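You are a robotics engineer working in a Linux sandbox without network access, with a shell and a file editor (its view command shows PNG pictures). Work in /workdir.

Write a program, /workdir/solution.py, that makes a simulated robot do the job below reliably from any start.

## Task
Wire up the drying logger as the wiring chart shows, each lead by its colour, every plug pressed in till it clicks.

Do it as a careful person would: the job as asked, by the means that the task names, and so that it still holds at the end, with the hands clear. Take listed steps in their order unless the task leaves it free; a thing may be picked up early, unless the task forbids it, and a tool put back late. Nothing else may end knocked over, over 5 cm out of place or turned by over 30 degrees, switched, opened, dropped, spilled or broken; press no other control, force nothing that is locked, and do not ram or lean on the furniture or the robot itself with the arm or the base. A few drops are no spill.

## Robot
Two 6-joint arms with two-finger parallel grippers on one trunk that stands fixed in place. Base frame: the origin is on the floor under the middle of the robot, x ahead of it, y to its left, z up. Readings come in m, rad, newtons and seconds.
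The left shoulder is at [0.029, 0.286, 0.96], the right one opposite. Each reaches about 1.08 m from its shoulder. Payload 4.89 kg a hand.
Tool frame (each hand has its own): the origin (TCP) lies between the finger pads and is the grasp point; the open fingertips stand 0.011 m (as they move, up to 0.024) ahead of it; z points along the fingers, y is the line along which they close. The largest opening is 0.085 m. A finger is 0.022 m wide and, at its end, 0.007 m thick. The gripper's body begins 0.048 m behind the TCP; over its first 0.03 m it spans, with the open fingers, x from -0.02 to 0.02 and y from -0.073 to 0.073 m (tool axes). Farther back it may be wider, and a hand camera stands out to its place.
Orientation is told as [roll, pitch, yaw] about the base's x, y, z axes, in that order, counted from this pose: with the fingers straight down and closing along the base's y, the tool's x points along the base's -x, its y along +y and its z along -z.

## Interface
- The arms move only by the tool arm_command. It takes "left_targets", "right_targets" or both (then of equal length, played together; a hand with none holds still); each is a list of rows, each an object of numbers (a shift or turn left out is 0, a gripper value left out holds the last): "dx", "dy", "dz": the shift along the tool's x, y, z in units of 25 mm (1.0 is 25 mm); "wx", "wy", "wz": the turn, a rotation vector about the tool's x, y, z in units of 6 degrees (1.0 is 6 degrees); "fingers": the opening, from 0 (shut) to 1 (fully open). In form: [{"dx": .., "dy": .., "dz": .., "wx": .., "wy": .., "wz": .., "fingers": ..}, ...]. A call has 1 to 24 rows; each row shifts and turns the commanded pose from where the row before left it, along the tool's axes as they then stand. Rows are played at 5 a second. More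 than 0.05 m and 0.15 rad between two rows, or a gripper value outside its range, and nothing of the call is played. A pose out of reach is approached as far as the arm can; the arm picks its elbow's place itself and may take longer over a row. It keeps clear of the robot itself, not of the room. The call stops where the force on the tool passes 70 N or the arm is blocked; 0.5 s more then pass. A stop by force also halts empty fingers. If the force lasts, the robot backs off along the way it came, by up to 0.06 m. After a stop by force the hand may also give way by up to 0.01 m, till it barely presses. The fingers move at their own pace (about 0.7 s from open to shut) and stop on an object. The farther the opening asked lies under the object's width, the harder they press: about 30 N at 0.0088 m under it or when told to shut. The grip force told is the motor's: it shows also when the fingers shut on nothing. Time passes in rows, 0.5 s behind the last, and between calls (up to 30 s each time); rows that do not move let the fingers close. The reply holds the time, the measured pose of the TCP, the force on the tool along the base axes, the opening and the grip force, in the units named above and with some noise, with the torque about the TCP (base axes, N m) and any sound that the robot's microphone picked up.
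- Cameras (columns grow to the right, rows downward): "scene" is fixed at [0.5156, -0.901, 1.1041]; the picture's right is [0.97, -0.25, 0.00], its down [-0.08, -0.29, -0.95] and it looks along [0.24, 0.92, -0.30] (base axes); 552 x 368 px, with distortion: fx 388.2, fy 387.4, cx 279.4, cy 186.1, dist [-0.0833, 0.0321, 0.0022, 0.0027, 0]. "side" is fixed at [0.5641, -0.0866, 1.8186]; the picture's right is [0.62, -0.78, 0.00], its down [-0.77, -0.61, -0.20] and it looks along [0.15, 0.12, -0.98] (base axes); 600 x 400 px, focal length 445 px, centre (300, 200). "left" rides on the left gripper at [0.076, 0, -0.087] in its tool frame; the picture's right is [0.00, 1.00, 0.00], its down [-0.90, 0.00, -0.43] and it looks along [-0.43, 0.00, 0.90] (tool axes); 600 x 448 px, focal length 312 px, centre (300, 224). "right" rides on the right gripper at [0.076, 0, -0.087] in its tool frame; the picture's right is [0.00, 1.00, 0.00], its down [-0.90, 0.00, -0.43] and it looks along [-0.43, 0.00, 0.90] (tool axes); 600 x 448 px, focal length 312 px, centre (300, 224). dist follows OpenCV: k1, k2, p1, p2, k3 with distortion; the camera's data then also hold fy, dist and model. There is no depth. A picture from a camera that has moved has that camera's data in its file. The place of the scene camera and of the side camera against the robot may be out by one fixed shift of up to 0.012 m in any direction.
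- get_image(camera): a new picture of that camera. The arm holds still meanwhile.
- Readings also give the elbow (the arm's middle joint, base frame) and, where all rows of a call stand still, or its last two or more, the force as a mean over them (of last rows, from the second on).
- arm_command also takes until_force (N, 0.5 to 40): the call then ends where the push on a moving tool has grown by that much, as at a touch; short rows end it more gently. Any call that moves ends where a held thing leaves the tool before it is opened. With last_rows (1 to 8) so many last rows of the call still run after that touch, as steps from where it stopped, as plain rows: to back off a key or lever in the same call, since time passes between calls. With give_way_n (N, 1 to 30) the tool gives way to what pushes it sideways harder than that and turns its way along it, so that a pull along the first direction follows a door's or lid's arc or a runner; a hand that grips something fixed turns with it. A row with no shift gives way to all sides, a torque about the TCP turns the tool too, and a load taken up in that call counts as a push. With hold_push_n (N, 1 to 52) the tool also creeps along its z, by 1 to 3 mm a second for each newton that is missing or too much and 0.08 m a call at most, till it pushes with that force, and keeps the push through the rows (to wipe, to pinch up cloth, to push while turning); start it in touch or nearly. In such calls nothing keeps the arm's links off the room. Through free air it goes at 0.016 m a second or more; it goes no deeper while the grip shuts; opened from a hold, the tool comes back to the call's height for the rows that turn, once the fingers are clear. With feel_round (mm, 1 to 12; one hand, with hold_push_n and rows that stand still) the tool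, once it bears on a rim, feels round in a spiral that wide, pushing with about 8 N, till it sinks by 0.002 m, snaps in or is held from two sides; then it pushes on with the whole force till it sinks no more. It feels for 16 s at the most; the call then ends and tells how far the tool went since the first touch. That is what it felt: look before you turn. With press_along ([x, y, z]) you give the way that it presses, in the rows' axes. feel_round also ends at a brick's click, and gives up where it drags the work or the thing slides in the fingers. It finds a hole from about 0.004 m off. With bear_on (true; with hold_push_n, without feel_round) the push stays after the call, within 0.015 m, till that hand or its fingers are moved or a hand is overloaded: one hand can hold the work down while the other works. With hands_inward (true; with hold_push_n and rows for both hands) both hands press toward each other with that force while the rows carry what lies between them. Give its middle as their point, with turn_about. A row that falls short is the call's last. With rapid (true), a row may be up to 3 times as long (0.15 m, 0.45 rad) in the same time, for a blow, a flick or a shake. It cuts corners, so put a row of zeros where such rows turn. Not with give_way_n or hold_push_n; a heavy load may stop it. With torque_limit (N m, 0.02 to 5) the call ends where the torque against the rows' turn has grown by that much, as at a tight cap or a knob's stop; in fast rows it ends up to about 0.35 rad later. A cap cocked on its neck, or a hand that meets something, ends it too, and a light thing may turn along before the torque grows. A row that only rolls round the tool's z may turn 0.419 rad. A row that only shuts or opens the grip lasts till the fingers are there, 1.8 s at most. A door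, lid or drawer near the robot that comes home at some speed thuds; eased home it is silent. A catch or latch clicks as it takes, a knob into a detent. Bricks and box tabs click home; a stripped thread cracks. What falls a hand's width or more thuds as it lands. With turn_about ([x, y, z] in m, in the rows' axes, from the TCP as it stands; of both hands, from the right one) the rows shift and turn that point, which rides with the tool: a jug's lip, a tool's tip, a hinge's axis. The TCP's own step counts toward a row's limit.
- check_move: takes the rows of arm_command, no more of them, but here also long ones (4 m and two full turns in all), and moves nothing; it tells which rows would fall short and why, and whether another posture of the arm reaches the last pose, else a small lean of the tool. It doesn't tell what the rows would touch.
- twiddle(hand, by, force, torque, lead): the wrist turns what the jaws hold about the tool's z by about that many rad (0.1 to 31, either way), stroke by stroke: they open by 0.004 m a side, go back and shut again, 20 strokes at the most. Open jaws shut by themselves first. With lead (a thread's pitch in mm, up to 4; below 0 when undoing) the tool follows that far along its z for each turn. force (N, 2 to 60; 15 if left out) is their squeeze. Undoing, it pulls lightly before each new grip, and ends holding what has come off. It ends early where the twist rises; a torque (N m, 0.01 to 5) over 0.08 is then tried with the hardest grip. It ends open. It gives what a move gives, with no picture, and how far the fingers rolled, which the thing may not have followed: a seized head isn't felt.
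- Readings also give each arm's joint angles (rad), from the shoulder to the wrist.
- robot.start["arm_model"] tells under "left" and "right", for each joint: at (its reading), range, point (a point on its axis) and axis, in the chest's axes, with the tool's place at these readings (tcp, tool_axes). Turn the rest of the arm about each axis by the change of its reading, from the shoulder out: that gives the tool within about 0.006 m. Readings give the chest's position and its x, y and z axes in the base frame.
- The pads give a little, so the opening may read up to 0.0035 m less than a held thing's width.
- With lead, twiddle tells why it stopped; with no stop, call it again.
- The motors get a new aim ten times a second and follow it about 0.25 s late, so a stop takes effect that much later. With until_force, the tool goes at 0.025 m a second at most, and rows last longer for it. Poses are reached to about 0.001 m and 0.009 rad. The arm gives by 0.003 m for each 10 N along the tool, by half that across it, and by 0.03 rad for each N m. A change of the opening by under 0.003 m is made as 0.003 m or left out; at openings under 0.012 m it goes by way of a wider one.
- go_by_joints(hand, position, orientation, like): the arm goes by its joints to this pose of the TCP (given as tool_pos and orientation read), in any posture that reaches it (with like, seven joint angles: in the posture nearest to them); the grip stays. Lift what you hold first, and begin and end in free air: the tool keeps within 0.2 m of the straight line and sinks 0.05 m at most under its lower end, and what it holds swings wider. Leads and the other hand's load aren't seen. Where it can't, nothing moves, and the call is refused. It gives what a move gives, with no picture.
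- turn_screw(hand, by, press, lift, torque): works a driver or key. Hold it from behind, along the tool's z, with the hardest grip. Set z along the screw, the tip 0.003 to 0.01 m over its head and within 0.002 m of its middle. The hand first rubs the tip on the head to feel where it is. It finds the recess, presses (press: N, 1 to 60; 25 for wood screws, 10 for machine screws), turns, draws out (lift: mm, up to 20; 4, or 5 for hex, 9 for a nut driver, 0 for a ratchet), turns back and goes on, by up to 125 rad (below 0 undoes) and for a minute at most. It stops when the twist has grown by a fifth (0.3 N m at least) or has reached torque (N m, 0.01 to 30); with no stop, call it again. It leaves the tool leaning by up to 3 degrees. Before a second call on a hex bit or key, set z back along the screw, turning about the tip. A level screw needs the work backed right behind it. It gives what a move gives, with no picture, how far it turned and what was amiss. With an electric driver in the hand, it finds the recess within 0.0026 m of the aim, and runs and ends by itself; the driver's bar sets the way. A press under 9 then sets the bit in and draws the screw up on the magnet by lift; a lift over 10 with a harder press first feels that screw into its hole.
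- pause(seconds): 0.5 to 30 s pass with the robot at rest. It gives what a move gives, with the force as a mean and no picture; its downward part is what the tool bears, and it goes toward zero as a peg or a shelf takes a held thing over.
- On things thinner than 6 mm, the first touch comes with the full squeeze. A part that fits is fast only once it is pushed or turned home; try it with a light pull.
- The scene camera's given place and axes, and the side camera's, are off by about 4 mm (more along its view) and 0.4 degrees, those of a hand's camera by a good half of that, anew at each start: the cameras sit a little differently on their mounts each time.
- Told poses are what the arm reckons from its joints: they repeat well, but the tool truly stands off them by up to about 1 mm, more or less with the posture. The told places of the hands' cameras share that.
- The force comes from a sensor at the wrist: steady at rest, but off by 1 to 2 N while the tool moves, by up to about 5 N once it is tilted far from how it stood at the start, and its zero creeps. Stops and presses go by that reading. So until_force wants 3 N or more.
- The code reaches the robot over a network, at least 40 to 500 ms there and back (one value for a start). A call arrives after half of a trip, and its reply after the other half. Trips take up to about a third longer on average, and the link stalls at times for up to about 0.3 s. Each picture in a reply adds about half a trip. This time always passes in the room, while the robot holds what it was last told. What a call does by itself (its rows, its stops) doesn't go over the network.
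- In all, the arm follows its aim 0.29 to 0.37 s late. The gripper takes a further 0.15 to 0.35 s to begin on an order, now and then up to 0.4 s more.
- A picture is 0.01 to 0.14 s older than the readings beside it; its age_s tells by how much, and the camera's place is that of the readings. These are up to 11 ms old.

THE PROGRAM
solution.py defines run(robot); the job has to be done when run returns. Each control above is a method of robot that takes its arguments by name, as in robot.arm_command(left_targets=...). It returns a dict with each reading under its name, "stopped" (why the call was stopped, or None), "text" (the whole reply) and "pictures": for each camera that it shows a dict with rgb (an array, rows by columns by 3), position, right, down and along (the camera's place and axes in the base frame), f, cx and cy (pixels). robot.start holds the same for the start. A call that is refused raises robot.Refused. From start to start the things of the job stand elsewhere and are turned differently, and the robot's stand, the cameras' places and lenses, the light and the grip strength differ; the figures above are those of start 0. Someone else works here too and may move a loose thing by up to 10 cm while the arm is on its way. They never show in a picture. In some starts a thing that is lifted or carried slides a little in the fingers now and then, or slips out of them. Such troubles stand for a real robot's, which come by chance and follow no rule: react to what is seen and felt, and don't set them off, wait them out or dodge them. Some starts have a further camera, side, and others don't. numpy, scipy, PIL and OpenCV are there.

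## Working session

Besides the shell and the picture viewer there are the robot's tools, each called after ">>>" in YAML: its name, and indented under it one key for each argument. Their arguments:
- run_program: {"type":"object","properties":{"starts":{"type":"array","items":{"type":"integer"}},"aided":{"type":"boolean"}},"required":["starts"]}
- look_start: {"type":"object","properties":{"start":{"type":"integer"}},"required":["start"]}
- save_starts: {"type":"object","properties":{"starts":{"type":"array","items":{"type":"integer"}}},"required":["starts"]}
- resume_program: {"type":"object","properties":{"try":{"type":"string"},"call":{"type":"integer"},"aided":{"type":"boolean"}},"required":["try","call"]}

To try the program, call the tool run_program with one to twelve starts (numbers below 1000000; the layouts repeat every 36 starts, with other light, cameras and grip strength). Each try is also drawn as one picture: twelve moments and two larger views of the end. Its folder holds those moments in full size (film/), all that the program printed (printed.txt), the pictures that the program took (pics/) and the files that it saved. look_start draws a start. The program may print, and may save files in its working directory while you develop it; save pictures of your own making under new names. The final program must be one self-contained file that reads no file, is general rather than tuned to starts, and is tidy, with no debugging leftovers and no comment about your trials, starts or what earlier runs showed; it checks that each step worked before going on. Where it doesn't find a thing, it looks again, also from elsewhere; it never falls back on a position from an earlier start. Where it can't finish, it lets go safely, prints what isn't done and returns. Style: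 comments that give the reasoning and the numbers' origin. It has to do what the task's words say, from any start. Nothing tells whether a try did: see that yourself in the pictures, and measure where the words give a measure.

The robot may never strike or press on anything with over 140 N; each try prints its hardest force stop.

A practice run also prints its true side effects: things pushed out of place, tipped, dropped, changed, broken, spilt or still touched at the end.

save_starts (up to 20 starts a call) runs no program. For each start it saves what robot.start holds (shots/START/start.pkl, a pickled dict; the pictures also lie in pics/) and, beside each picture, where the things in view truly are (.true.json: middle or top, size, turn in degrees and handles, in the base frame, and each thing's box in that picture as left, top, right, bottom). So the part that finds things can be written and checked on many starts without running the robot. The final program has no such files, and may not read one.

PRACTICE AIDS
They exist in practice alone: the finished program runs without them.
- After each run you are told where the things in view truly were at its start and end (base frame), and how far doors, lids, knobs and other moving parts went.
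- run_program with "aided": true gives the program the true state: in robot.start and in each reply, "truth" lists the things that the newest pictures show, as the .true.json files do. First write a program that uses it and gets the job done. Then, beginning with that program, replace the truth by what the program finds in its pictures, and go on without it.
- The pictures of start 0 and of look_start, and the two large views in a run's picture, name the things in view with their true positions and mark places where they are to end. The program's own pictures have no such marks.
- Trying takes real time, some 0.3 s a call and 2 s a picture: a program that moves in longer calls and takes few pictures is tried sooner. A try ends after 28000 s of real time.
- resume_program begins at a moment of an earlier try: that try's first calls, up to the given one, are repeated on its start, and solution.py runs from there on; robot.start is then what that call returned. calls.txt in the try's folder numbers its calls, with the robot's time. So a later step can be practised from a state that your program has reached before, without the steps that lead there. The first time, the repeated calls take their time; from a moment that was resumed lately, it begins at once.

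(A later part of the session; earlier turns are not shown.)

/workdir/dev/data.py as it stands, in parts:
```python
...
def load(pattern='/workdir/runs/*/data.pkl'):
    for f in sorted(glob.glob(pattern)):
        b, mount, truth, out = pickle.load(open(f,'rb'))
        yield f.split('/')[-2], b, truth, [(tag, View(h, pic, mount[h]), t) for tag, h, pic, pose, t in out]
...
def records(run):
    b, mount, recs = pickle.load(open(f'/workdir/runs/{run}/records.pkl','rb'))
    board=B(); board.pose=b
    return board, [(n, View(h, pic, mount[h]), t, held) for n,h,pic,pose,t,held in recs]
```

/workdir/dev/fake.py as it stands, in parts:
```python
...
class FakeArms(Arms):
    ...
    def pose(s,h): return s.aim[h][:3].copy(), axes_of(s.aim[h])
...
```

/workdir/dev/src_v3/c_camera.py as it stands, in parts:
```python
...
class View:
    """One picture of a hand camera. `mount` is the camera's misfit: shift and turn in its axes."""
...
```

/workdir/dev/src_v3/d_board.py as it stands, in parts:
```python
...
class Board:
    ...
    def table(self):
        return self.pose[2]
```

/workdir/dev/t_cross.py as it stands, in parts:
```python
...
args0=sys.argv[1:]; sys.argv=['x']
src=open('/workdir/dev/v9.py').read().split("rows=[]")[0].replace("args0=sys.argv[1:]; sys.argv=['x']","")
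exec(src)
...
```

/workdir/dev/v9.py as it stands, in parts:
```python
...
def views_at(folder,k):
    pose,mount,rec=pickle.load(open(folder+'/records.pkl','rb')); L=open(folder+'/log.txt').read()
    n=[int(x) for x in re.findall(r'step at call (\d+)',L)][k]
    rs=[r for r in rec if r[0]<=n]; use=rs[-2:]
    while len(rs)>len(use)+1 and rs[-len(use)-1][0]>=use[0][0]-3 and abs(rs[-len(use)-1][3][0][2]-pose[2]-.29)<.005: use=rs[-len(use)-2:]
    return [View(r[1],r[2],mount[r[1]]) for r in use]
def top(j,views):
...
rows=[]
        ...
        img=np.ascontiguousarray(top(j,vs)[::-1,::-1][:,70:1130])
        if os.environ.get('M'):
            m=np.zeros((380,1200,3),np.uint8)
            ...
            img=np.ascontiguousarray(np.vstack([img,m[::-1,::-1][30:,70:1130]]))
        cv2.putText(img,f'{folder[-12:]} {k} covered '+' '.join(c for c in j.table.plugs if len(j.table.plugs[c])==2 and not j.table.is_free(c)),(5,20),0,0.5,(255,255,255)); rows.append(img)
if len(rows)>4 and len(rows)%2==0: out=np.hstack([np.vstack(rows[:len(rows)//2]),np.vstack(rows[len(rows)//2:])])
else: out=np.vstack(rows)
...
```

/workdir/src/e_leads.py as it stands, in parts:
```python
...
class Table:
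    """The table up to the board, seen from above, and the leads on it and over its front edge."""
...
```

```bash
cd /workdir && python dev/summ.py 026 && grep -v ' push \| bear \|ring \| rock' runs/026_start156/log.txt | cut -c1-330 | head -90
```

```text
149 steps 7 shift 2 pull 0 trouble 0 thud 0 shoulder 0 rock 0 pushes 28 click N 10..26 end plugged 10 10 
156 steps 40 shift 4 pull 0 trouble 35 thud 0 shoulder 2 rock 0 pushes 24 click N 14..25 end plugged 8 8 {'
159 steps 6 shift 1 pull 0 trouble 0 thud 0 shoulder 1 rock 0 pushes 28 click N 9..23 end plugged 10 10 
160 steps 7 shift 2 pull 0 trouble 0 thud 0 shoulder 4 rock 0 pushes 31 click N 10..25 end plugged 10 10 
161 steps 40 shift 13 pull 0 trouble 23 thud 0 shoulder 2 rock 0 pushes 51 click N 10..38 end plugged 9 9 {'
162 steps 9 shift 3 pull 0 trouble 1 thud 0 shoulder 2 rock 0 pushes 29 click N 11..24 end plugged 10 10 
163 steps 6 shift 1 pull 0 trouble 0 thud 0 shoulder 3 rock 0 pushes 27 click N 11..25 end plugged 10 10 
175 steps 6 shift 1 pull 0 trouble 0 thud 0 shoulder 2 rock 0 pushes 25 click N 11..27 end plugged 10 10 
176 steps 7 shift 2 pull 0 trouble 0 thud 0 shoulder 5 rock 0 pushes 29 click N 8..23 end plugged 10 10 
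177 steps 6 shift 1 pull 0 trouble 0 thud 0 shoulder 0 rock 0 pushes 30 click N 8..22 end plugged 10 10 
178 steps 5 shift 0 pull 0 trouble 0 thud 0 shoulder 2 rock 0 pushes 28 click N 9..21 end plugged 10 10 
179 steps 7 shift 2 pull 0 trouble 0 thud 0 shoulder 5 rock 0 pushes 29 click N 11..25 end plugged 10 10 
click force mean 17.4 max 37.8
board [ 0.885   0.0193  0.7404 -0.0014] score 0.8190287 70 11
--- step at call 25, clock 36.1
plugs {'blue': [b(0.7660,0.3588)@-8, b(0.7565,0.3038)@-10], 'green': [g(0.8065,0.1578)@-16, g(0.8255,0.2103)@-12], 'white': [w(0.8045,0.1003)@28, w(0.8290,0.0488)@22], 'red': [r(0.7760,-0.0932)@-18, r(0.7700,-0.1477)@-16], 'yellow': [y(0.7415,-0.2622)@-20, y(0.7215,-0.3147)@-22]} covered ['white', 'red'] faults {'blue': {'r': 0.
   [28] sight right g(0.8038,0.1579)@-20 crowd 0 score 0.87/0.58 err
pick right g(0.8038,0.1579)@-20 off 0 floor -0.2
  grip 0.0127 40.7
make room right [ 0.   -0.07  0.    0.87  0.    0.35]
   [37] sight left g(0.8241,0.2057)@8 crowd 0 score 0.96/0.69 err
pick left g(0.8241,0.2057)@8 off 0 floor 0.6
  grip 0.0127 41.0
--- step at call 77, clock 143.4
plugs {'blue': [b(0.7665,0.3583)@-8, b(0.7570,0.3033)@-10], 'white': [w(0.8045,0.1003)@28, w(0.8295,0.0488)@22], 'red': [r(0.7755,-0.0927)@-18, r(0.7700,-0.1472)@-16], 'yellow': [y(0.7410,-0.2622)@-20, y(0.7210,-0.3142)@-22]} covered ['white', 'red'] faults {'blue': {'r': 0.0, 'l': 0.0}, 'yellow': {'l': 0.0, 'r': 0.0}}
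shift right w(0.8295,0.0488)@22 -> w(0.8147,-0.1338)@-18
   [78] REACH ['right hand out of reach, approached as far as the arm can: row 7 (row 7: joint 3 at its end (1 is at the shoulder); short by 0.038 m and 0.105 rad)']
TROUBLE white a move was stopped: out of reach
--- step at call 87, clock 162.6
plugs {'blue': [b(0.7660,0.3583)@-8, b(0.7565,0.3033)@-10], 'white': [w(0.8045,0.1003)@28, w(0.8290,0.0488)@22], 'red': [r(0.7765,-0.0932)@-18, r(0.7700,-0.1472)@-16], 'yellow': [y(0.7415,-0.2622)@-20, y(0.7215,-0.3147)@-22]} covered ['white', 'red'] faults {'blue': {'r': 0.0, 'l': 0.0}, 'yellow': {'l': 0.0, 'r': 0.0}}
shift right w(0.8290,0.0488)@22 -> w(0.8147,-0.1372)@-18
   [88] REACH ['right hand out of reach, approached as far as the arm can: row 7 (row 7: joint 3 at its end (1 is at the shoulder); short by 0.038 m and 0.105 rad)']
TROUBLE white a move was stopped: out of reach
--- step at call 97, clock 181.8
plugs {'blue': [b(0.7660,0.3583)@-10, b(0.7560,0.3038)@-10], 'white': [w(0.8050,0.1008)@28, w(0.8290,0.0488)@22], 'red': [r(0.7765,-0.0932)@-18, r(0.7700,-0.1472)@-16], 'yellow': [y(0.7410,-0.2622)@-20, y(0.7215,-0.3147)@-22]} covered ['white', 'red'] faults {'blue': {'r': 0.0, 'l': 0.0}, 'yellow': {'l': 0.0, 'r': 0.0}}
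   [100] sight right b(0.7550,0.3051)@-10 crowd 0 score 0.89/0.82 err
pick right b(0.7550,0.3051)@-10 off 8 floor -0.4
  grip 0.0127 40.9
make room right [ 0.01 -0.07  0.    0.82  0.    0.7 ]
   [109] sight left b(0.7661,0.3563)@12 crowd 0 score 0.94/0.88 err
pick left b(0.7661,0.3563)@12 off 2 floor 0.6
  grip 0.0127 41.2
--- step at call 149, clock 288.5
plugs {'white': [w(0.8050,0.1003)@26, w(0.8280,0.0483)@22], 'red': [r(0.7760,-0.0932)@-18, r(0.7700,-0.1477)@-16], 'yellow': [y(0.7415,-0.2622)@-20, y(0.7215,-0.3142)@-22]} covered ['white', 'red'] faults {'yellow': {'l': 0.0, 'r': 0.0}}
   [152] sight left y(0.7398,-0.2630)@-20 crowd 0 score 0.92/0.96 err
pick left y(0.7398,-0.2630)@-20 off 0 floor 0.6
  grip 0.0127 40.9
make room left [ 0.05  0.05  0.   -0.44  0.   -0.7 ]
   [161] sight right y(0.7207,-0.3133)@-24 crowd 0 score 0.93/0.96 err
pick right y(0.7207,-0.3133)@-24 off 0 floor -0.3
  grip 0.0127 41.0
  SHOULDER left [ 1.6  0.1 27.8] [ 1.  -1.8  3. ] 0.0088
--- step at call 208, clock 406.7
plugs {'white': [w(0.8045,0.1003)@28, w(0.8285,0.0483)@22], 'red': [r(0.7760,-0.0932)@-18, r(0.7695,-0.1472)@-16]} covered ['white', 'red'] faults {}
shift right w(0.8285,0.0483)@22 -> w(0.8066,-0.1284)@-18
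   [209] REACH ['right hand out of reach, approached as far as the arm can: row 7 (row 7: joint 3 at its end (1 is at the shoulder); short by 0.037 m and 0.105 rad)']
TROUBLE white a move was stopped: out of reach
--- step at call 218, clock 425.1
plugs {'white': [w(0.8050,0.1003)@28, w(0.8280,0.0483)@22], 'red': [r(0.7765,-0.0932)@-18, r(0.7705,-0.1477)@-16]} covered ['white', 'red'] faults {}
shift right r(0.7705,-0.1477)@-16 -> r(0.7808,0.0583)@22
   [220] sight right r(0.7682,-0.1458)@-16 crowd 0 score 0.93/0.81 err
  top grip 0.004 height 0.00046737833948362617
  grip 0.0127 41.1
--- step at call 235, clock 458.8
plugs {'white': [w(0.8050,0.1003)@28, w(0.8285,0.0473)@22], 'red': [r(0.7815,0.0573)@44, r(0.7760,-0.0932)@-22]} covered ['white'] faults {'red': {'l': 0.0, 'r': 0.0}}
   [238] sight left r(0.7792,0.0549)@44 crowd 0 score 0.85/0.84 err
pick left r(0.7792,0.0549)@44 off 0 floor 0.6
  grip 0.0127 40.7
make room left [ 0.    0.01  0.   -1.29  0.   -0.35]
   [247] sight right r(0.7809,-0.0783)@-32 crowd 0 score 0.78/0.74 err
make room left [ 0.    0.02 -0.   -0.26  0.   -0.35]
   [250] sight right r(0.7827,-0.0727)@-36 crowd 0 score 0.78/0.74 err
pick right r(0.7827,-0.0727)@-36 off 0 floor -0.1
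  grip 0.0133 41.2
  SHOULDER left [ 1.  -0.3 27.6] [ 1.5 -2.3  0.7] 0.0088
--- step at call 295, clock 572.5
plugs {'white': [w(0.8005,-0.1012)@116, w(0.7560,-0.0907)@120]} covered ['white'] faults {}
askew left w(0.8005,-0.1012)@116 w(0.7550,-0.0612)@0 64.00000000000004
   [296] REACH ['left hand out of reach, approached as far as the arm can: row 18 (row 18: joint 3 at its end (1 is at the shoulder); short by 0.01 m and 0.035 rad)']
TROUBLE white a move was stopped: out of reach
--- step at call 303, clock 585.2
plugs {'white': [w(0.8005,-0.1007)@116, w(0.7560,-0.0907)@120]} covered ['white'] faults {}
askew left w(0.8005,-0.1007)@116 w(0.7550,-0.0612)@0 64.00000000000004
   [304] REACH ['left hand out of reach, approached as far as the arm can: row 18 (row 18: joint 3 at its end (1 is at the shoulder); short by 0.01 m and 0.035 rad)']
TROUBLE white a move was stopped: out of reach
--- step at call 311, clock 597.9
plugs {'white': [w(0.8005,-0.1012)@116, w(0.7560,-0.0907)@120]} covered ['white'] faults {}
askew left w(0.8005,-0.1012)@116 w(0.7550,-0.0612)@0 64.00000000000004
   [312] REACH ['left hand out of reach, approached as far as the arm can: row 18 (row 18: joint 3 at its end (1 is at the shoulder); short by 0.01 m and 0.035 rad)']
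TROUBLE white a move was stopped: out of reach
--- step at call 319, clock 611.0
plugs {'white': [w(0.8005,-0.1012)@116, w(0.7560,-0.0907)@120]} covered ['white'] faults {}
askew left w(0.8005,-0.1012)@116 w(0.7550,-0.0612)@0 64.00000000000004
   [320] REACH ['left hand out of reach, approached as far as the arm can: row 18 (row 18: joint 3 at its end (1 is at the shoulder); short by 0.01 m and 0.035 rad)']
TROUBLE white a move was stopped: out of reach
--- step at call 327, clock 623.6
plugs {'white': [w(0.8005,-0.1012)@116, w(0.7560,-0.0907)@120]} covered ['white'] faults {}
askew left w(0.8005,-0.1012)@116 w(0.7550,-0.0612)@0 64.00000000000004
   [328] REACH ['left hand out of reach, approached as far as the arm can: row 18 (row 18: joint 3 at its end (1 is at the shoulder); short by 0.01 m and 0.035 rad)']
TROUBLE white a move was stopped: out of reach
--- step at call 335, clock 636.3
plugs {'white': [w(0.8005,-0.1012)@116, w(0.7560,-0.0907)@120]} covered ['white'] faults {}
askew left w(0.8005,-0.1012)@116 w(0.7550,-0.0612)@0 64.00000000000004
```

```bash
cd /workdir && grep -v ' push \| bear \|ring \| rock\|  grip\|top grip' runs/026_start161/log.txt | cut -c1-400 | head -135
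```

```text
board [0.885  0.0202 0.7401 0.0013] score 0.8020592 67 11
--- step at call 25, clock 42.5
plugs {'blue': [b(0.7850,0.3847)@-4, b(0.7785,0.3292)@-6], 'green': [g(0.8045,0.0872)@8, g(0.7990,0.1442)@14], 'white': [w(0.7785,-0.0223)@14, w(0.7595,0.0297)@6], 'red': [r(0.7540,-0.0908)@0, r(0.7525,-0.1463)@-8], 'yellow': [y(0.7680,-0.3108)@-10, y(0.7790,-0.2583)@-12]} covered ['green', 'white', 'red'] faults {'blue': {'r': 1.0, 'l': 0.0}, 'yellow': {'l': 0.0, 'r': 0.0}}
   [28] sight left y(0.7748,-0.2552)@-8 crowd 0 score 0.93/0.67 err
pick left y(0.7748,-0.2552)@-8 off 0 floor 0.2
make room left [ 0.    0.07  0.   -0.38  0.   -0.35]
   [37] sight right y(0.7665,-0.3095)@-18 crowd 0 score 0.94/0.66 err
pick right y(0.7665,-0.3095)@-18 off 0 floor 0.2
--- step at call 78, clock 154.6
plugs {'blue': [b(0.7850,0.3842)@-6, b(0.7785,0.3292)@-6], 'green': [g(0.7980,0.1442)@14, g(0.8040,0.0872)@8], 'white': [w(0.7785,-0.0223)@14, w(0.7585,0.0297)@8], 'red': [r(0.7540,-0.0908)@0, r(0.7525,-0.1468)@-8]} covered ['green', 'white', 'red'] faults {'blue': {'r': 1.0, 'l': 0.0}}
shift left b(0.7785,0.3292)@-6 -> b(0.7250,0.2692)@-6
   [81] sight left b(0.7774,0.3292)@-8 crowd 0 score 0.90/0.65 err
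--- step at call 99, clock 202.0
plugs {'blue': [b(0.7850,0.3837)@-4, b(0.7285,0.2667)@-24], 'green': [g(0.7980,0.1442)@14, g(0.8045,0.0872)@8], 'white': [w(0.7785,-0.0223)@14, w(0.7585,0.0297)@8], 'red': [r(0.7540,-0.0908)@0, r(0.7525,-0.1463)@-8]} covered ['green', 'white', 'red'] faults {'blue': {'r': 0.0, 'l': 0.0}}
   [102] sight right b(0.7268,0.2689)@-24 crowd 0 score 0.90/0.58 err
pick right b(0.7268,0.2689)@-24 off 2 floor 0.5
make room right [ 0.   -0.03  0.    1.17  0.    0.35]
   [111] sight left b(0.7808,0.3808)@20 crowd 0 score 0.89/0.67 err
pick left b(0.7808,0.3808)@20 off 0 floor 0.4
--- step at call 149, clock 311.8
plugs {'green': [g(0.7980,0.1442)@14, g(0.8045,0.0872)@8], 'white': [w(0.7785,-0.0223)@14, w(0.7595,0.0302)@6], 'red': [r(0.7530,-0.0908)@0, r(0.7525,-0.1463)@-8]} covered ['green', 'white', 'red'] faults {}
shift right r(0.7530,-0.0908)@0 -> r(0.7227,-0.0053)@14
   [151] sight right r(0.7525,-0.0918)@0 crowd 0 score 0.95/0.70 err
--- step at call 166, clock 348.5
plugs {'green': [g(0.7960,0.1437)@18, g(0.8045,0.0872)@8], 'white': [w(0.7785,-0.0223)@14, w(0.7560,0.0287)@8], 'red': [r(0.7240,-0.0063)@22, r(0.7525,-0.1473)@-8]} covered ['green', 'white', 'red'] faults {}
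shift left g(0.8045,0.0872)@8 -> g(0.8088,0.0119)@8
   [169] sight left g(0.8034,0.0874)@10 crowd 0 score 0.82/0.58 err
--- step at call 187, clock 395.7
plugs {'green': [g(0.7955,0.1417)@14, g(0.8095,0.0122)@-8], 'white': [w(0.7565,0.0287)@10, w(0.7775,-0.0238)@12], 'red': [r(0.7230,-0.0068)@22, r(0.7505,-0.1468)@-10]} covered ['green', 'red'] faults {'white': {'r': 0.0, 'l': 1.3}}
shift left w(0.7565,0.0287)@10 -> w(0.7450,0.0487)@10
   [189] sight left w(0.7553,0.0285)@10 crowd 43 score 0.83/1.09 err
--- step at call 207, clock 437.2
plugs {'green': [g(0.7950,0.1417)@16, g(0.7995,0.0392)@-6], 'white': [w(0.7460,0.0507)@16, w(0.7780,-0.0243)@10], 'red': [r(0.7230,-0.0073)@22, r(0.7510,-0.1468)@-10]} covered ['green', 'red'] faults {'white': {'r': 0.0, 'l': 1.3}}
shift left w(0.7460,0.0507)@16 -> w(0.7250,0.0707)@16
   [209] sight left w(0.7455,0.0511)@16 crowd 35 score 0.81/1.02 err
   [213] 450.2 stopped stopped in row 5 (left hand): the held thing left the tool; the commanded pose is now the measured one heard None 0.0124 0.0244
TROUBLE white a move was stopped: stopped in row 5 (left hand): the held thing left the tool; the commanded pose is now the measured one
--- step at call 230, clock 481.0
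plugs {'green': [g(0.7945,0.1412)@16, g(0.7985,0.0532)@8], 'white': [w(0.7450,0.0537)@20, w(0.7775,-0.0243)@10], 'red': [r(0.7230,-0.0068)@22, r(0.7500,-0.1468)@-10]} covered ['green', 'red'] faults {'white': {'r': 0.0, 'l': 1.4}}
shift left w(0.7450,0.0537)@20 -> w(0.7250,0.0737)@20
   [232] sight left w(0.7446,0.0537)@20 crowd 21 score 0.85/0.99 err
--- step at call 247, clock 519.0
plugs {'green': [g(0.7940,0.1412)@14, g(0.7755,0.0782)@10], 'white': [w(0.7785,-0.0223)@12, w(0.7265,0.0762)@24], 'red': [r(0.7235,-0.0073)@20, r(0.7495,-0.1468)@-10]} covered ['green', 'red'] faults {'white': {'r': 0.0, 'l': 1.3}}
shift left w(0.7265,0.0762)@24 -> w(0.7650,0.0362)@24
   [250] sight left w(0.7233,0.0746)@24 crowd 31 score 0.89/1.00 err
--- step at call 268, clock 566.2
plugs {'green': [g(0.7950,0.1417)@16, g(0.8175,0.0422)@10], 'white': [w(0.7655,0.0412)@22, w(0.7775,-0.0238)@10], 'red': [r(0.7230,-0.0068)@22, r(0.7505,-0.1468)@-10]} covered ['green', 'red'] faults {'white': {'r': 0.0, 'l': 1.4}}
shift left w(0.7655,0.0412)@22 -> w(0.7450,0.0612)@22
   [270] sight left w(0.7646,0.0411)@22 crowd 33 score 0.85/1.03 err
--- step at call 288, clock 608.3
plugs {'green': [g(0.7945,0.1412)@16, g(0.7960,0.0682)@16], 'white': [w(0.7455,0.0622)@26, w(0.7775,-0.0243)@10], 'red': [r(0.7225,-0.0073)@22, r(0.7510,-0.1468)@-10]} covered ['green', 'red'] faults {'white': {'r': 0.0, 'l': 1.4}}
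shift left w(0.7455,0.0622)@26 -> w(0.7250,0.0822)@26
   [290] sight left w(0.7447,0.0622)@26 crowd 31 score 0.83/1.00 err
--- step at call 308, clock 650.1
plugs {'green': [g(0.7945,0.1412)@16, g(0.7745,0.0937)@20], 'white': [w(0.7255,0.0837)@32, w(0.7780,-0.0248)@10], 'red': [r(0.7230,-0.0073)@22, r(0.7495,-0.1468)@-10]} covered ['green', 'red'] faults {'white': {'r': 0.0, 'l': 1.4}}
askew left r(0.7230,-0.0073)@22 r(0.7150,-0.1923)@0 158.0
   [311] sight left r(0.7233,-0.0061)@24 crowd 0 score 0.93/0.67 err
pick left r(0.7150,-0.1923)@0 off 0 floor 0.5
TROUBLE red a plug did not find its hole
--- step at call 367, clock 783.1
plugs {'green': [g(0.7945,0.1412)@16, g(0.7750,0.0932)@24], 'white': [w(0.7150,0.0802)@64, w(0.8050,-0.0083)@44], 'red': [r(0.7220,-0.1988)@-46, r(0.7900,-0.2003)@-58]} covered ['green', 'white'] faults {'red': {'l': 1.0, 'r': 0.0}}
shift left g(0.7750,0.0932)@24 -> g(0.7150,0.2027)@0
   [369] sight left g(0.7738,0.0923)@24 crowd 0 score 0.90/0.53 err
--- step at call 387, clock 825.9
plugs {'green': [g(0.7225,0.2077)@40, g(0.7865,0.1417)@4], 'white': [w(0.6570,0.1172)@94, w(0.8065,-0.0058)@44], 'red': [r(0.7225,-0.2008)@-50, r(0.7905,-0.2018)@-58]} covered ['white'] faults {'green': {'r': 0.0, 'l': 0.0}, 'red': {'l': 1.0, 'r': 0.0}}
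   [390] sight right g(0.7847,0.1415)@4 crowd 4 score 0.83/0.45 err
pick right g(0.7847,0.1415)@4 off 0 floor 0.5
make room right [ 0.01 -0.07  0.    0.72  0.    0.7 ]
   [399] sight left g(0.7313,0.1816)@56 crowd 0 score 0.91/0.51 err
make room right [ 0.   -0.12  0.    0.    0.    0.  ]
TROUBLE green a green plug is not where it was
--- step at call 416, clock 890.7
plugs {'green': [g(0.7330,0.1582)@40, g(0.7855,0.1412)@14], 'white': [w(0.6635,0.0702)@74, w(0.8070,-0.0073)@40], 'red': [r(0.7230,-0.1988)@-48, r(0.7900,-0.1993)@-58]} covered ['white'] faults {'green': {'r': 1.8, 'l': 1.5}, 'red': {'l': 1.0, 'r': 0.0}}
shift left g(0.7855,0.1412)@14 -> g(0.7850,0.1012)@14
   [418] sight left g(0.7829,0.1400)@12 crowd 14 score 0.98/0.52 err
--- step at call 433, clock 923.8
plugs {'green': [g(0.7355,0.1582)@42, g(0.7860,0.1017)@12], 'white': [w(0.6635,0.0697)@74, w(0.8045,-0.0088)@38], 'red': [r(0.7230,-0.1993)@-48, r(0.7900,-0.1998)@-58]} covered ['white'] faults {'green': {'r': 0.0, 'l': 0.0}, 'red': {'l': 1.0, 'r': 0.0}}
   [436] sight right g(0.7846,0.1015)@12 crowd 0 score 0.93/0.47 err
pick right g(0.7846,0.1015)@12 off 0 floor 0.3
make room right [ 0.01 -0.11  0.    0.58  0.    0.7 ]
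   [445] sight left g(0.7391,0.1432)@50 crowd 0 score 0.89/0.52 err
make room right [ 0.   -0.06  0.    0.    0.    0.  ]
   [448] sight left g(0.7424,0.1163)@52 crowd 0 score 0.80/0.48 err
pick left g(0.7424,0.1163)@52 off 0 floor 0.1
  SHOULDER left [ 1.2 -0.2 27.4] [ 0.8 -4.4 -0.5] 0.0088
--- step at call 498, clock 1056.2
plugs {'white': [w(0.8070,-0.0058)@40, w(0.6800,0.0387)@64], 'red': [r(0.7225,-0.2003)@-50, r(0.7905,-0.2018)@-58]} covered ['white'] faults {'red': {'l': 1.0, 'r': 0.0}}
askew left w(0.6800,0.0387)@64 w(0.7550,-0.0003)@0 116.00000000000001
   [501] sight left w(0.6792,0.0379)@64 crowd 0 score 0.88/0.97 err
pick left w(0.7550,-0.0003)@0 off 0 floor 0.3
TROUBLE white a plug did not find its hole
--- step at call 556, clock 1175.4
plugs {'white': [w(0.7685,-0.0003)@32, w(0.8250,-0.0028)@24], 'red': [r(0.7270,-0.1998)@-66, r(0.7895,-0.2018)@-60]} covered ['white'] faults {'red': {'l': 1.0, 'r': 0.1}}
shift right r(0.7270,-0.1998)@-66 -> r(0.7650,-0.2598)@-21
   [558] sight right r(0.7266,-0.1982)@-66 crowd 0 score 0.95/0.73 err
--- step at call 573, clock 1209.7
plugs {'white': [w(0.8230,-0.0043)@26, w(0.7755,0.0007)@44], 'red': [r(0.7880,-0.2033)@-56, r(0.7640,-0.2548)@-40]} covered ['white'] faults {'red': {'l': 1.0, 'r': 0.0}}
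shift right r(0.7880,-0.2033)@-56 -> r(0.7550,-0.1523)@0
   [575] sight right r(0.7864,-0.2009)@-56 crowd 0 score 0.93/0.71 err
--- step at call 590, clock 1246.0
plugs {'white': [w(0.7780,0.0012)@44, w(0.8190,-0.0073)@24], 'red': [r(0.7620,-0.1583)@-22, r(0.7450,-0.2163)@-22]} covered ['white'] faults {'red': {'l': 0.0, 'r': 0.0}}
   [593] sight left r(0.7601,-0.1574)@-22 crowd 0 score 0.94/0.62 err
pick left r(0.7601,-0.1574)@-22 off 0 floor 0.3
make room left [ 0.05  0.05  0.   -0.4   0.   -0.7 ]
   [602] sight right r(0.7474,-0.1935)@-34 crowd 0 score 0.90/0.63 err
make room left [0.   0.04 0.   0.   0.   0.  ]
   [605] sight right r(0.7482,-0.1751)@-26 crowd 0 score 0.87/0.64 err
pick right r(0.7482,-0.1751)@-26 off 0 floor 0.2
--- step at call 644, clock 1350.8
plugs {'white': [w(0.7820,-0.0528)@100, w(0.8055,-0.0918)@144]} covered [] faults {'white': {'r': 1.7, 'l': 2.5}}
askew right w(0.7820,-0.0528)@100 w(0.7550,-0.0603)@0 80.00000000000001
   [646] sight right w(0.7815,-0.0546)@100 crowd 0 score 0.97/1.08 err
pick right w(0.7550,-0.0603)@0 off 0 floor 0.5
  SHOULDER right [ 0.8 -1.2 40.3] [-1.1  0.7  1.8] 0.0088
--- step at call 687, clock 1446.5
plugs {'white': [w(0.8020,-0.0548)@148, w(0.8115,0.5262)@78]} covered [] faults {'white': {'l': 2.5}}
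askew left w(0.8020,-0.0548)@148 w(0.7550,-0.0603)@0 31.999999999999943
   [688] REACH ['left hand out of reach, approached as far as the arm can: row 20 (row 20: joint 3 at its end (1 is at the shoulder); short by 0.014 m and 0.017 rad)']
TROUBLE white a move was stopped: out of reach
--- step at call 695, clock 1460.6
plugs {'white': [w(0.8020,-0.0553)@150, w(0.8115,0.5262)@78]} covered [] faults {'white': {'l': 2.6}}
askew left w(0.8020,-0.0553)@150 w(0.7550,-0.0603)@0 29.999999999999964
   [696] REACH ['left hand out of reach, approached as far as the arm can: row 20 (row 20: joint 3 at its end (1 is at the shoulder); short by 0.014 m and 0.017 rad)']
TROUBLE white a move was stopped: out of reach
--- step at call 703, clock 1474.8
plugs {'white': [w(0.8025,-0.0548)@148, w(0.8150,0.5252)@96]} covered [] faults {'white': {'l': 2.5}}
askew left w(0.8025,-0.0548)@148 w(0.7550,-0.0603)@0 31.999999999999943
   [704] REACH ['left hand out of reach, approached as far as the arm can: row 20 (row 20: joint 3 at its end (1 is at the shoulder); short by 0.016 m and 0.035 rad)']
TROUBLE white a move was stopped: out of reach
--- step at call 711, clock 1489.0
plugs {'white': [w(0.8025,-0.0548)@148, w(0.8120,0.5272)@78]} covered [] faults {'white': {'l': 2.5}}
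askew left w(0.8025,-0.0548)@148 w(0.7550,-0.0603)@0 31.999999999999943
   [712] REACH ['left hand out of reach, approached as far as the arm can: row 20 (row 20: joint 3 at its end (1 is at the shoulder); short by 0.016 m and 0.035 rad)']
TROUBLE white a move was stopped: out of reach
--- step at call 719, clock 1503.2
```

```bash
cd /workdir && cat dev/t_decide.py
```

```text
"""Replays the overview pictures of logged steps through decide()."""
import sys,re,pickle,glob
args=sys.argv[1:]; sys.argv=['x']; exec(open('/workdir/dev/fake.py').read().split("class FakeArms")[0])
def job_at(folder, k):
    pose,mount,rec=pickle.load(open(folder+'/records.pkl','rb')); L=open(folder+'/log.txt').read()
    n=[int(x) for x in re.findall(r'step at call (\d+)',L)][k]
    loose=re.findall(r"'(\w+)': \[",re.findall(r'plugs (\{.*?\]\})',L)[k])
    j=Job.__new__(Job); j.board=Board(); j.board.pose,j.board.mount=pose,mount
    j.plugged={s for c in COLOURS if c not in loose for s in CHART[c].values()}; j.tries=dict.fromkeys(COLOURS,0); j.mishaps=dict(j.tries)
    rs=[r for r in rec if r[0]<=n]; use=rs[-2:]
    while len(rs)>len(use)+1 and rs[-len(use)-1][0]>=use[0][0]-3 and abs(rs[-len(use)-1][3][0][2]-pose[2]-.29)<.005: use=rs[-len(use)-2:]
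    j.table=Table([View(r[1],r[2],mount[r[1]]) for r in use],j.board,loose)
    return j
if __name__=='__main__':
    for a in args:
        f,ks=a.split(':')
        for folder in sorted(glob.glob('/workdir/runs/'+f)):
            for k in map(int,ks.split(',')):
                j=job_at(folder,k); c,act=j.decide()
                print(folder[-8:],k,'covered',[c[0] for c in j.table.plugs if len(j.table.plugs[c])==2 and not j.table.is_free(c)],'hooks',j.crossings([c for c in j.table.plugs if len(j.table.plugs[c])==2 and not j.table.is_free(c)])[:1],act.func.__name__,*act.args)
```

```bash
cd /workdir && python - <<'E'
s=open('dev/t_decide.py').read()
old=s[s.index("    rs=[r for r in rec if r[0]<=n]"):s.index("    j.table=Table(")]
s=s.replace(old,"    use=used(rec,pose,n)\n")
s=s.replace("def job_at(","""def used(rec,pose,n):
    rs=[r for r in rec if r[0]<=n]
    first=max(i for i,r in enumerate(rs) if r[1]=='left' and abs(r[3][0][2]-pose[2]-.29)<.005 and abs(r[3][0][0]-pose[0]+.245)<.005)
    return rs[first:]
def job_at(""")
open('dev/t_decide.py','w').write(s)
s=open('dev/v9.py').read()
old=s[s.index("    rs=[r for r in rec if r[0]<=n]"):s.index("    return [View(")]
s=s.replace(old,"    use=used(rec,pose,n)\n")
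s=s.replace("        if os.environ.get('M'):","        if os.environ.get('M'):")
s=s.replace("        cv2.putText(img","""        if os.environ.get('Z'):
            y0,y1=map(float,os.environ['Z'].split(',')); c0=int(1130-(y1-j.table.corner[1])*1000)+0; c1=int(1130-(y0-j.table.corner[1])*1000)
            img=cv2.resize(np.ascontiguousarray(img[:,max(c0,0):c1]),None,fx=float(os.environ.get('S',1.3)),fy=float(os.environ.get('S',1.3)))
        cv2.putText(img""")
s=s.replace("if len(rows)>4 and len(rows)%2==0: out=np.hstack([np.vstack(rows[:len(rows)//2]),np.vstack(rows[len(rows)//2:])])","""if os.environ.get('C'):
    C=int(os.environ['C']); rows+=[np.zeros_like(rows[0])]*(-len(rows)%C); out=np.vstack([np.hstack(rows[i:i+C]) for i in range(0,len(rows),C)])
elif len(rows)>4 and len(rows)%2==0: out=np.hstack([np.vstack(rows[:len(rows)//2]),np.vstack(rows[len(rows)//2:])])""")
open('dev/v9.py','w').write(s)
E
Z=-0.25,0.22 C=3 python dev/v9.py '026_start161:3,4,5,6,8,12'
```

```text
(no output)
```

View /workdir/v/o.png

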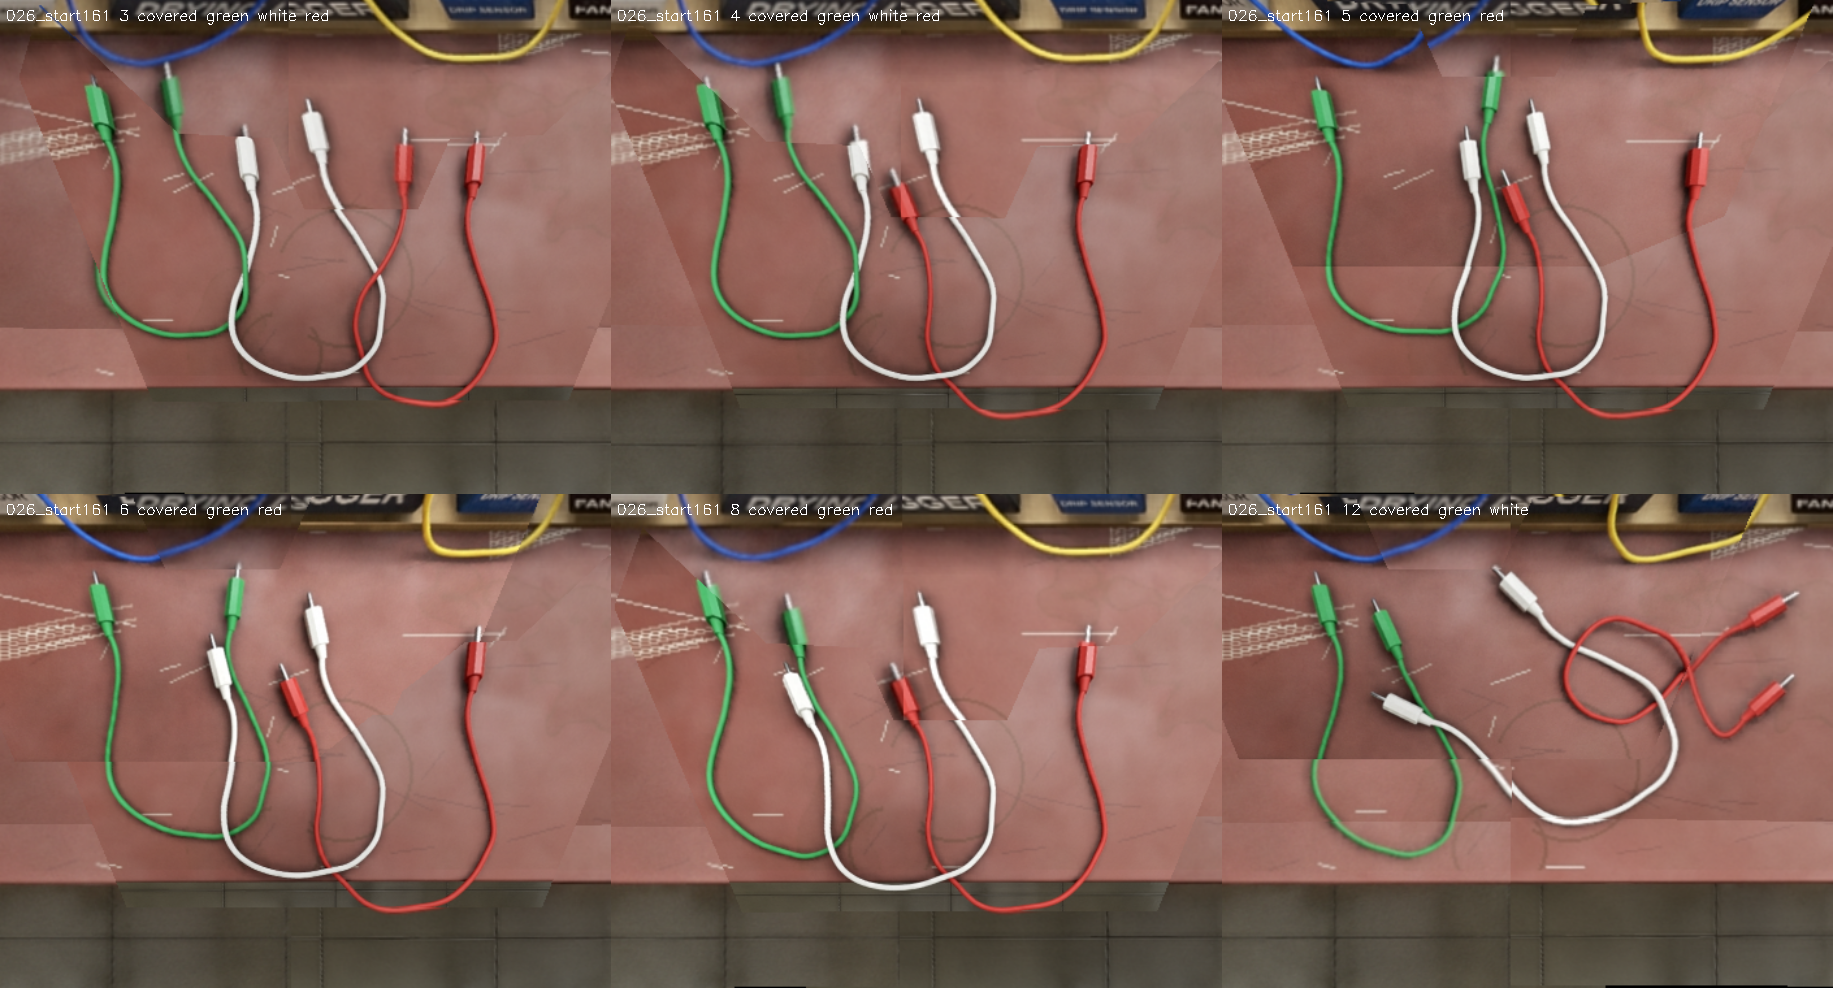

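```bash
cd /workdir && awk '/^askew left r/,/step at call 367/' runs/026_start161/log.txt | cut -c1-200; awk '/^askew left w\(0.6800/,/step at call 556/' runs/026_start161/log.txt | cut -c1-200;  awk '/^askew right w/,/step at call 687/' runs/026_start161/log.txt | cut -c1-200; ls runs/026_start161 runs/026_start161/pics | head -30
```

```text
askew left r(0.7230,-0.0073)@22 r(0.7150,-0.1923)@0 158.0
   [311] sight left r(0.7233,-0.0061)@24 crowd 0 score 0.93/0.67 err
  top grip 0.0 height 0.0012419381242632088
  grip 0.0128 43.7
pick left r(0.7150,-0.1923)@0 off 0 floor 0.5
  grip 0.0132 42.9
ring left [-0.  -0.1  0. ]
  push left 5 [0.3 3.6 5. ] 0.6 
  push left 5 [ 0.   0.6 -0.1] -0.4 
  push left 5 [-2.1 -0.5 -0. ] -0.4 
  push left 5 [ 2.2 -0.4 -0. ] 0.4 
  push left 5 [-4.3  0.9 -0.1] 1.0 
  push left 5 [ 4.2 -0.2 -0.1] 0.3 
  push left 5 [ 0.4  1.4 -0.2] 0.8 
  push left 5 [ 0.1 -1.9 -0.1] 0.1 
  push left 5 [-5.9  1.6 -0.2] 0.1 
  push left 5 [ 5.4 -1.1 -0. ] -0.5 
  push left 5 [-8.1  1.2  0. ] -0.7 
  push left 5 [ 8.4 -1.6 -0.1] 0.7 
TROUBLE red a plug did not find its hole
--- step at call 367, clock 783.1
askew left w(0.6800,0.0387)@64 w(0.7550,-0.0003)@0 116.00000000000001
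   [501] sight left w(0.6792,0.0379)@64 crowd 0 score 0.88/0.97 err
  top grip 0.0 height 0.0009420908732986621
  grip 0.0128 43.8
pick left w(0.7550,-0.0003)@0 off 0 floor 0.3
  grip 0.0132 44.0
ring left None
  push left 5 [0.3 2.9 1.2] -2.6 
  push left 5 [0.4 2.  2.5] -1.2 
  push left 5 [-2.5 -0.3  3.6] -0.1 
  push left 5 [1.9 0.1 2.9] 0.0 
  push left 5 [-3.8 -0.   3.4] 0.0 
  push left 5 [ 3.7 -0.4  3. ] -0.3 
  push left 5 [1.4 1.2 2.4] -0.3 
  push left 5 [-1.  -1.5  3.6] 0.4 
  push left 5 [-5.5  1.   3.7] 0.7 
  push left 5 [ 5.8 -0.8  2.3] -1.0 
  push left 5 [-8.4  1.4  3. ] -0.2 
  push left 5 [ 7.3 -1.4  1.3] -1.7 
TROUBLE white a plug did not find its hole
--- step at call 556, clock 1175.4
askew right w(0.7820,-0.0528)@100 w(0.7550,-0.0603)@0 80.00000000000001
   [646] sight right w(0.7815,-0.0546)@100 crowd 0 score 0.97/1.08 err
  top grip 0.0 height 0.0012419851238715252
  grip 0.0128 43.9
pick right w(0.7550,-0.0603)@0 off 0 floor 0.5
  grip 0.0128 43.7
ring right None
  push right 5 [-1.1  3.8  4.7] 1.5 
  push right 5 [ 0.3  0.3 -1.2] 0.8 
  push right 11 [ 1.2  0.6 -6.7] 7.8 
  bear right 8.6 16.9 0.0128  [-1.6  0.1]
  bear right 7.6 25.3 0.0128  [2.1 1.2]
  bear right 3.9 27.7 0.0128  [1.3 1.2]
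  bear right 2.0 34.2 0.0128  [2.7 0.3]
  bear right -2.2 37.8 0.0128 snap [ 2.2 -0.2]
  SHOULDER right [ 0.8 -1.2 40.3] [-1.1  0.7  1.8] 0.0088
  bear right 11.5 10.2 0.0088  [-0.7 -0.8]
  bear right 11.0 18.1 0.0088  [-1.5 -0.1]
--- step at call 687, clock 1446.5
runs/026_start161:
calls.txt
film
film.png
log.txt
pics
printed.txt
records.pkl
s214_trouble.png
s352_trouble.png
s403_trouble.png
s542_trouble.png
s689_trouble.png
s697_trouble.png
s705_trouble.png
s713_trouble.png
s721_trouble.png
s729_trouble.png
s737_trouble.png
s745_trouble.png
s753_trouble.png
s761_trouble.png
s769_trouble.png
s777_trouble.png
s785_trouble.png
s793_trouble.png
s801_trouble.png
s809_trouble.png
s817_trouble.png
s825_trouble.png
```

```bash
cd /workdir && cat > dev/held.py <<'E'
"""Hand pictures taken while that hand holds a plug. usage: folder..."""
import sys,pickle,cv2,numpy as np
ims=[]
for f in sys.argv[1:]:
    pose,mount,rec=pickle.load(open(f'/workdir/runs/{f}/records.pkl','rb'))
    for n,hand,pic,_,_,held in rec:
        if hand in held:
            im=cv2.resize(np.ascontiguousarray(pic['rgb'][120:400,180:420,::-1]),None,fx=1.3,fy=1.3); cv2.putText(im,f'{n} {hand} {len(held)}',(5,15),0,.5,(255,255,255)); ims.append(im)
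ims+=[ims[0]*0]*(-len(ims)%6)
cv2.imwrite('/workdir/v/o.png',np.vstack([np.hstack(ims[i:i+6]) for i in range(0,len(ims),6)]))
E
python dev/held.py 026_start161
```

```text
(no output)
```

View /workdir/v/o.png

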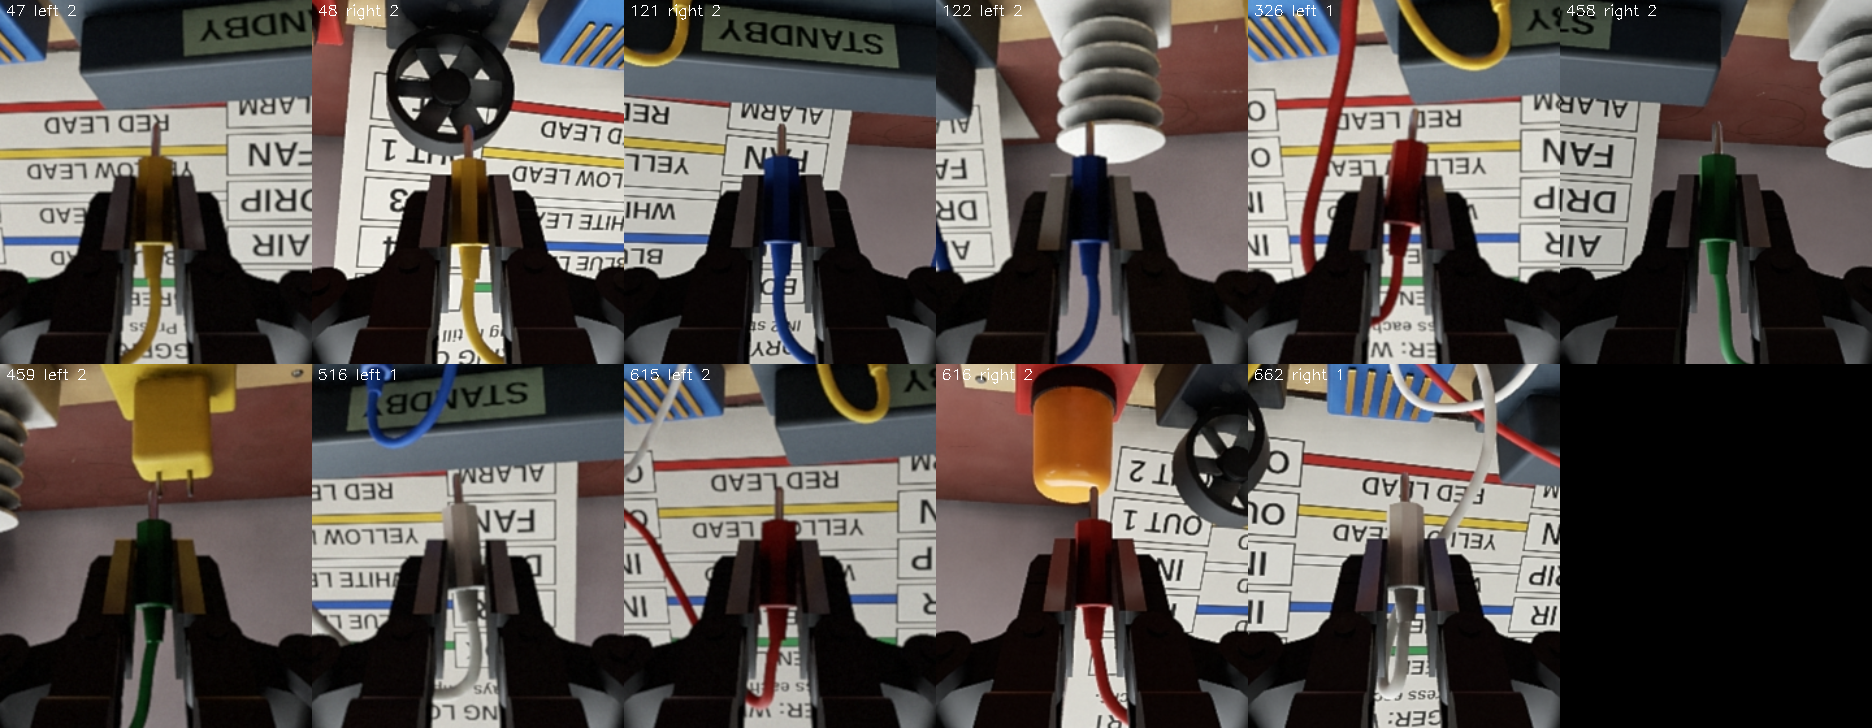

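```bash
cd /workdir && Z=-0.25,0.22 C=3 python dev/v9.py '026_start156:1,6,7,8' '026_start160:3,4'; grep 'shift\|covered' runs/026_start160/log.txt | sed 's/plugs.*covered/covered/' | cut -c1-200
```

```text
covered ['blue', 'green', 'white'] faults {'red': {'l': 0.0, 'r': 0.0}, 'yellow': {'l': 0.0, 'r': 0.0}}
covered ['blue', 'green', 'white', 'red'] faults {}
shift left b(0.7380,0.2615)@28 -> b(0.7331,0.1355)@6
covered ['blue', 'white'] faults {'green': {'r': 0.0, 'l': 1.5}, 'red': {'l': 0.0, 'r': 0.0}}
covered ['blue', 'white'] faults {'green': {'r': 0.0, 'l': 1.4}}
shift left g(0.7695,0.1660)@6 -> g(0.7050,0.1860)@6
covered ['blue', 'white'] faults {'green': {'r': 0.0, 'l': 0.0}}
covered [] faults {'blue': {'r': 0.0, 'l': 0.0}, 'white': {'r': 0.0, 'l': 0.0}}
covered [] faults {'blue': {'r': 0.0, 'l': 0.0}}
```

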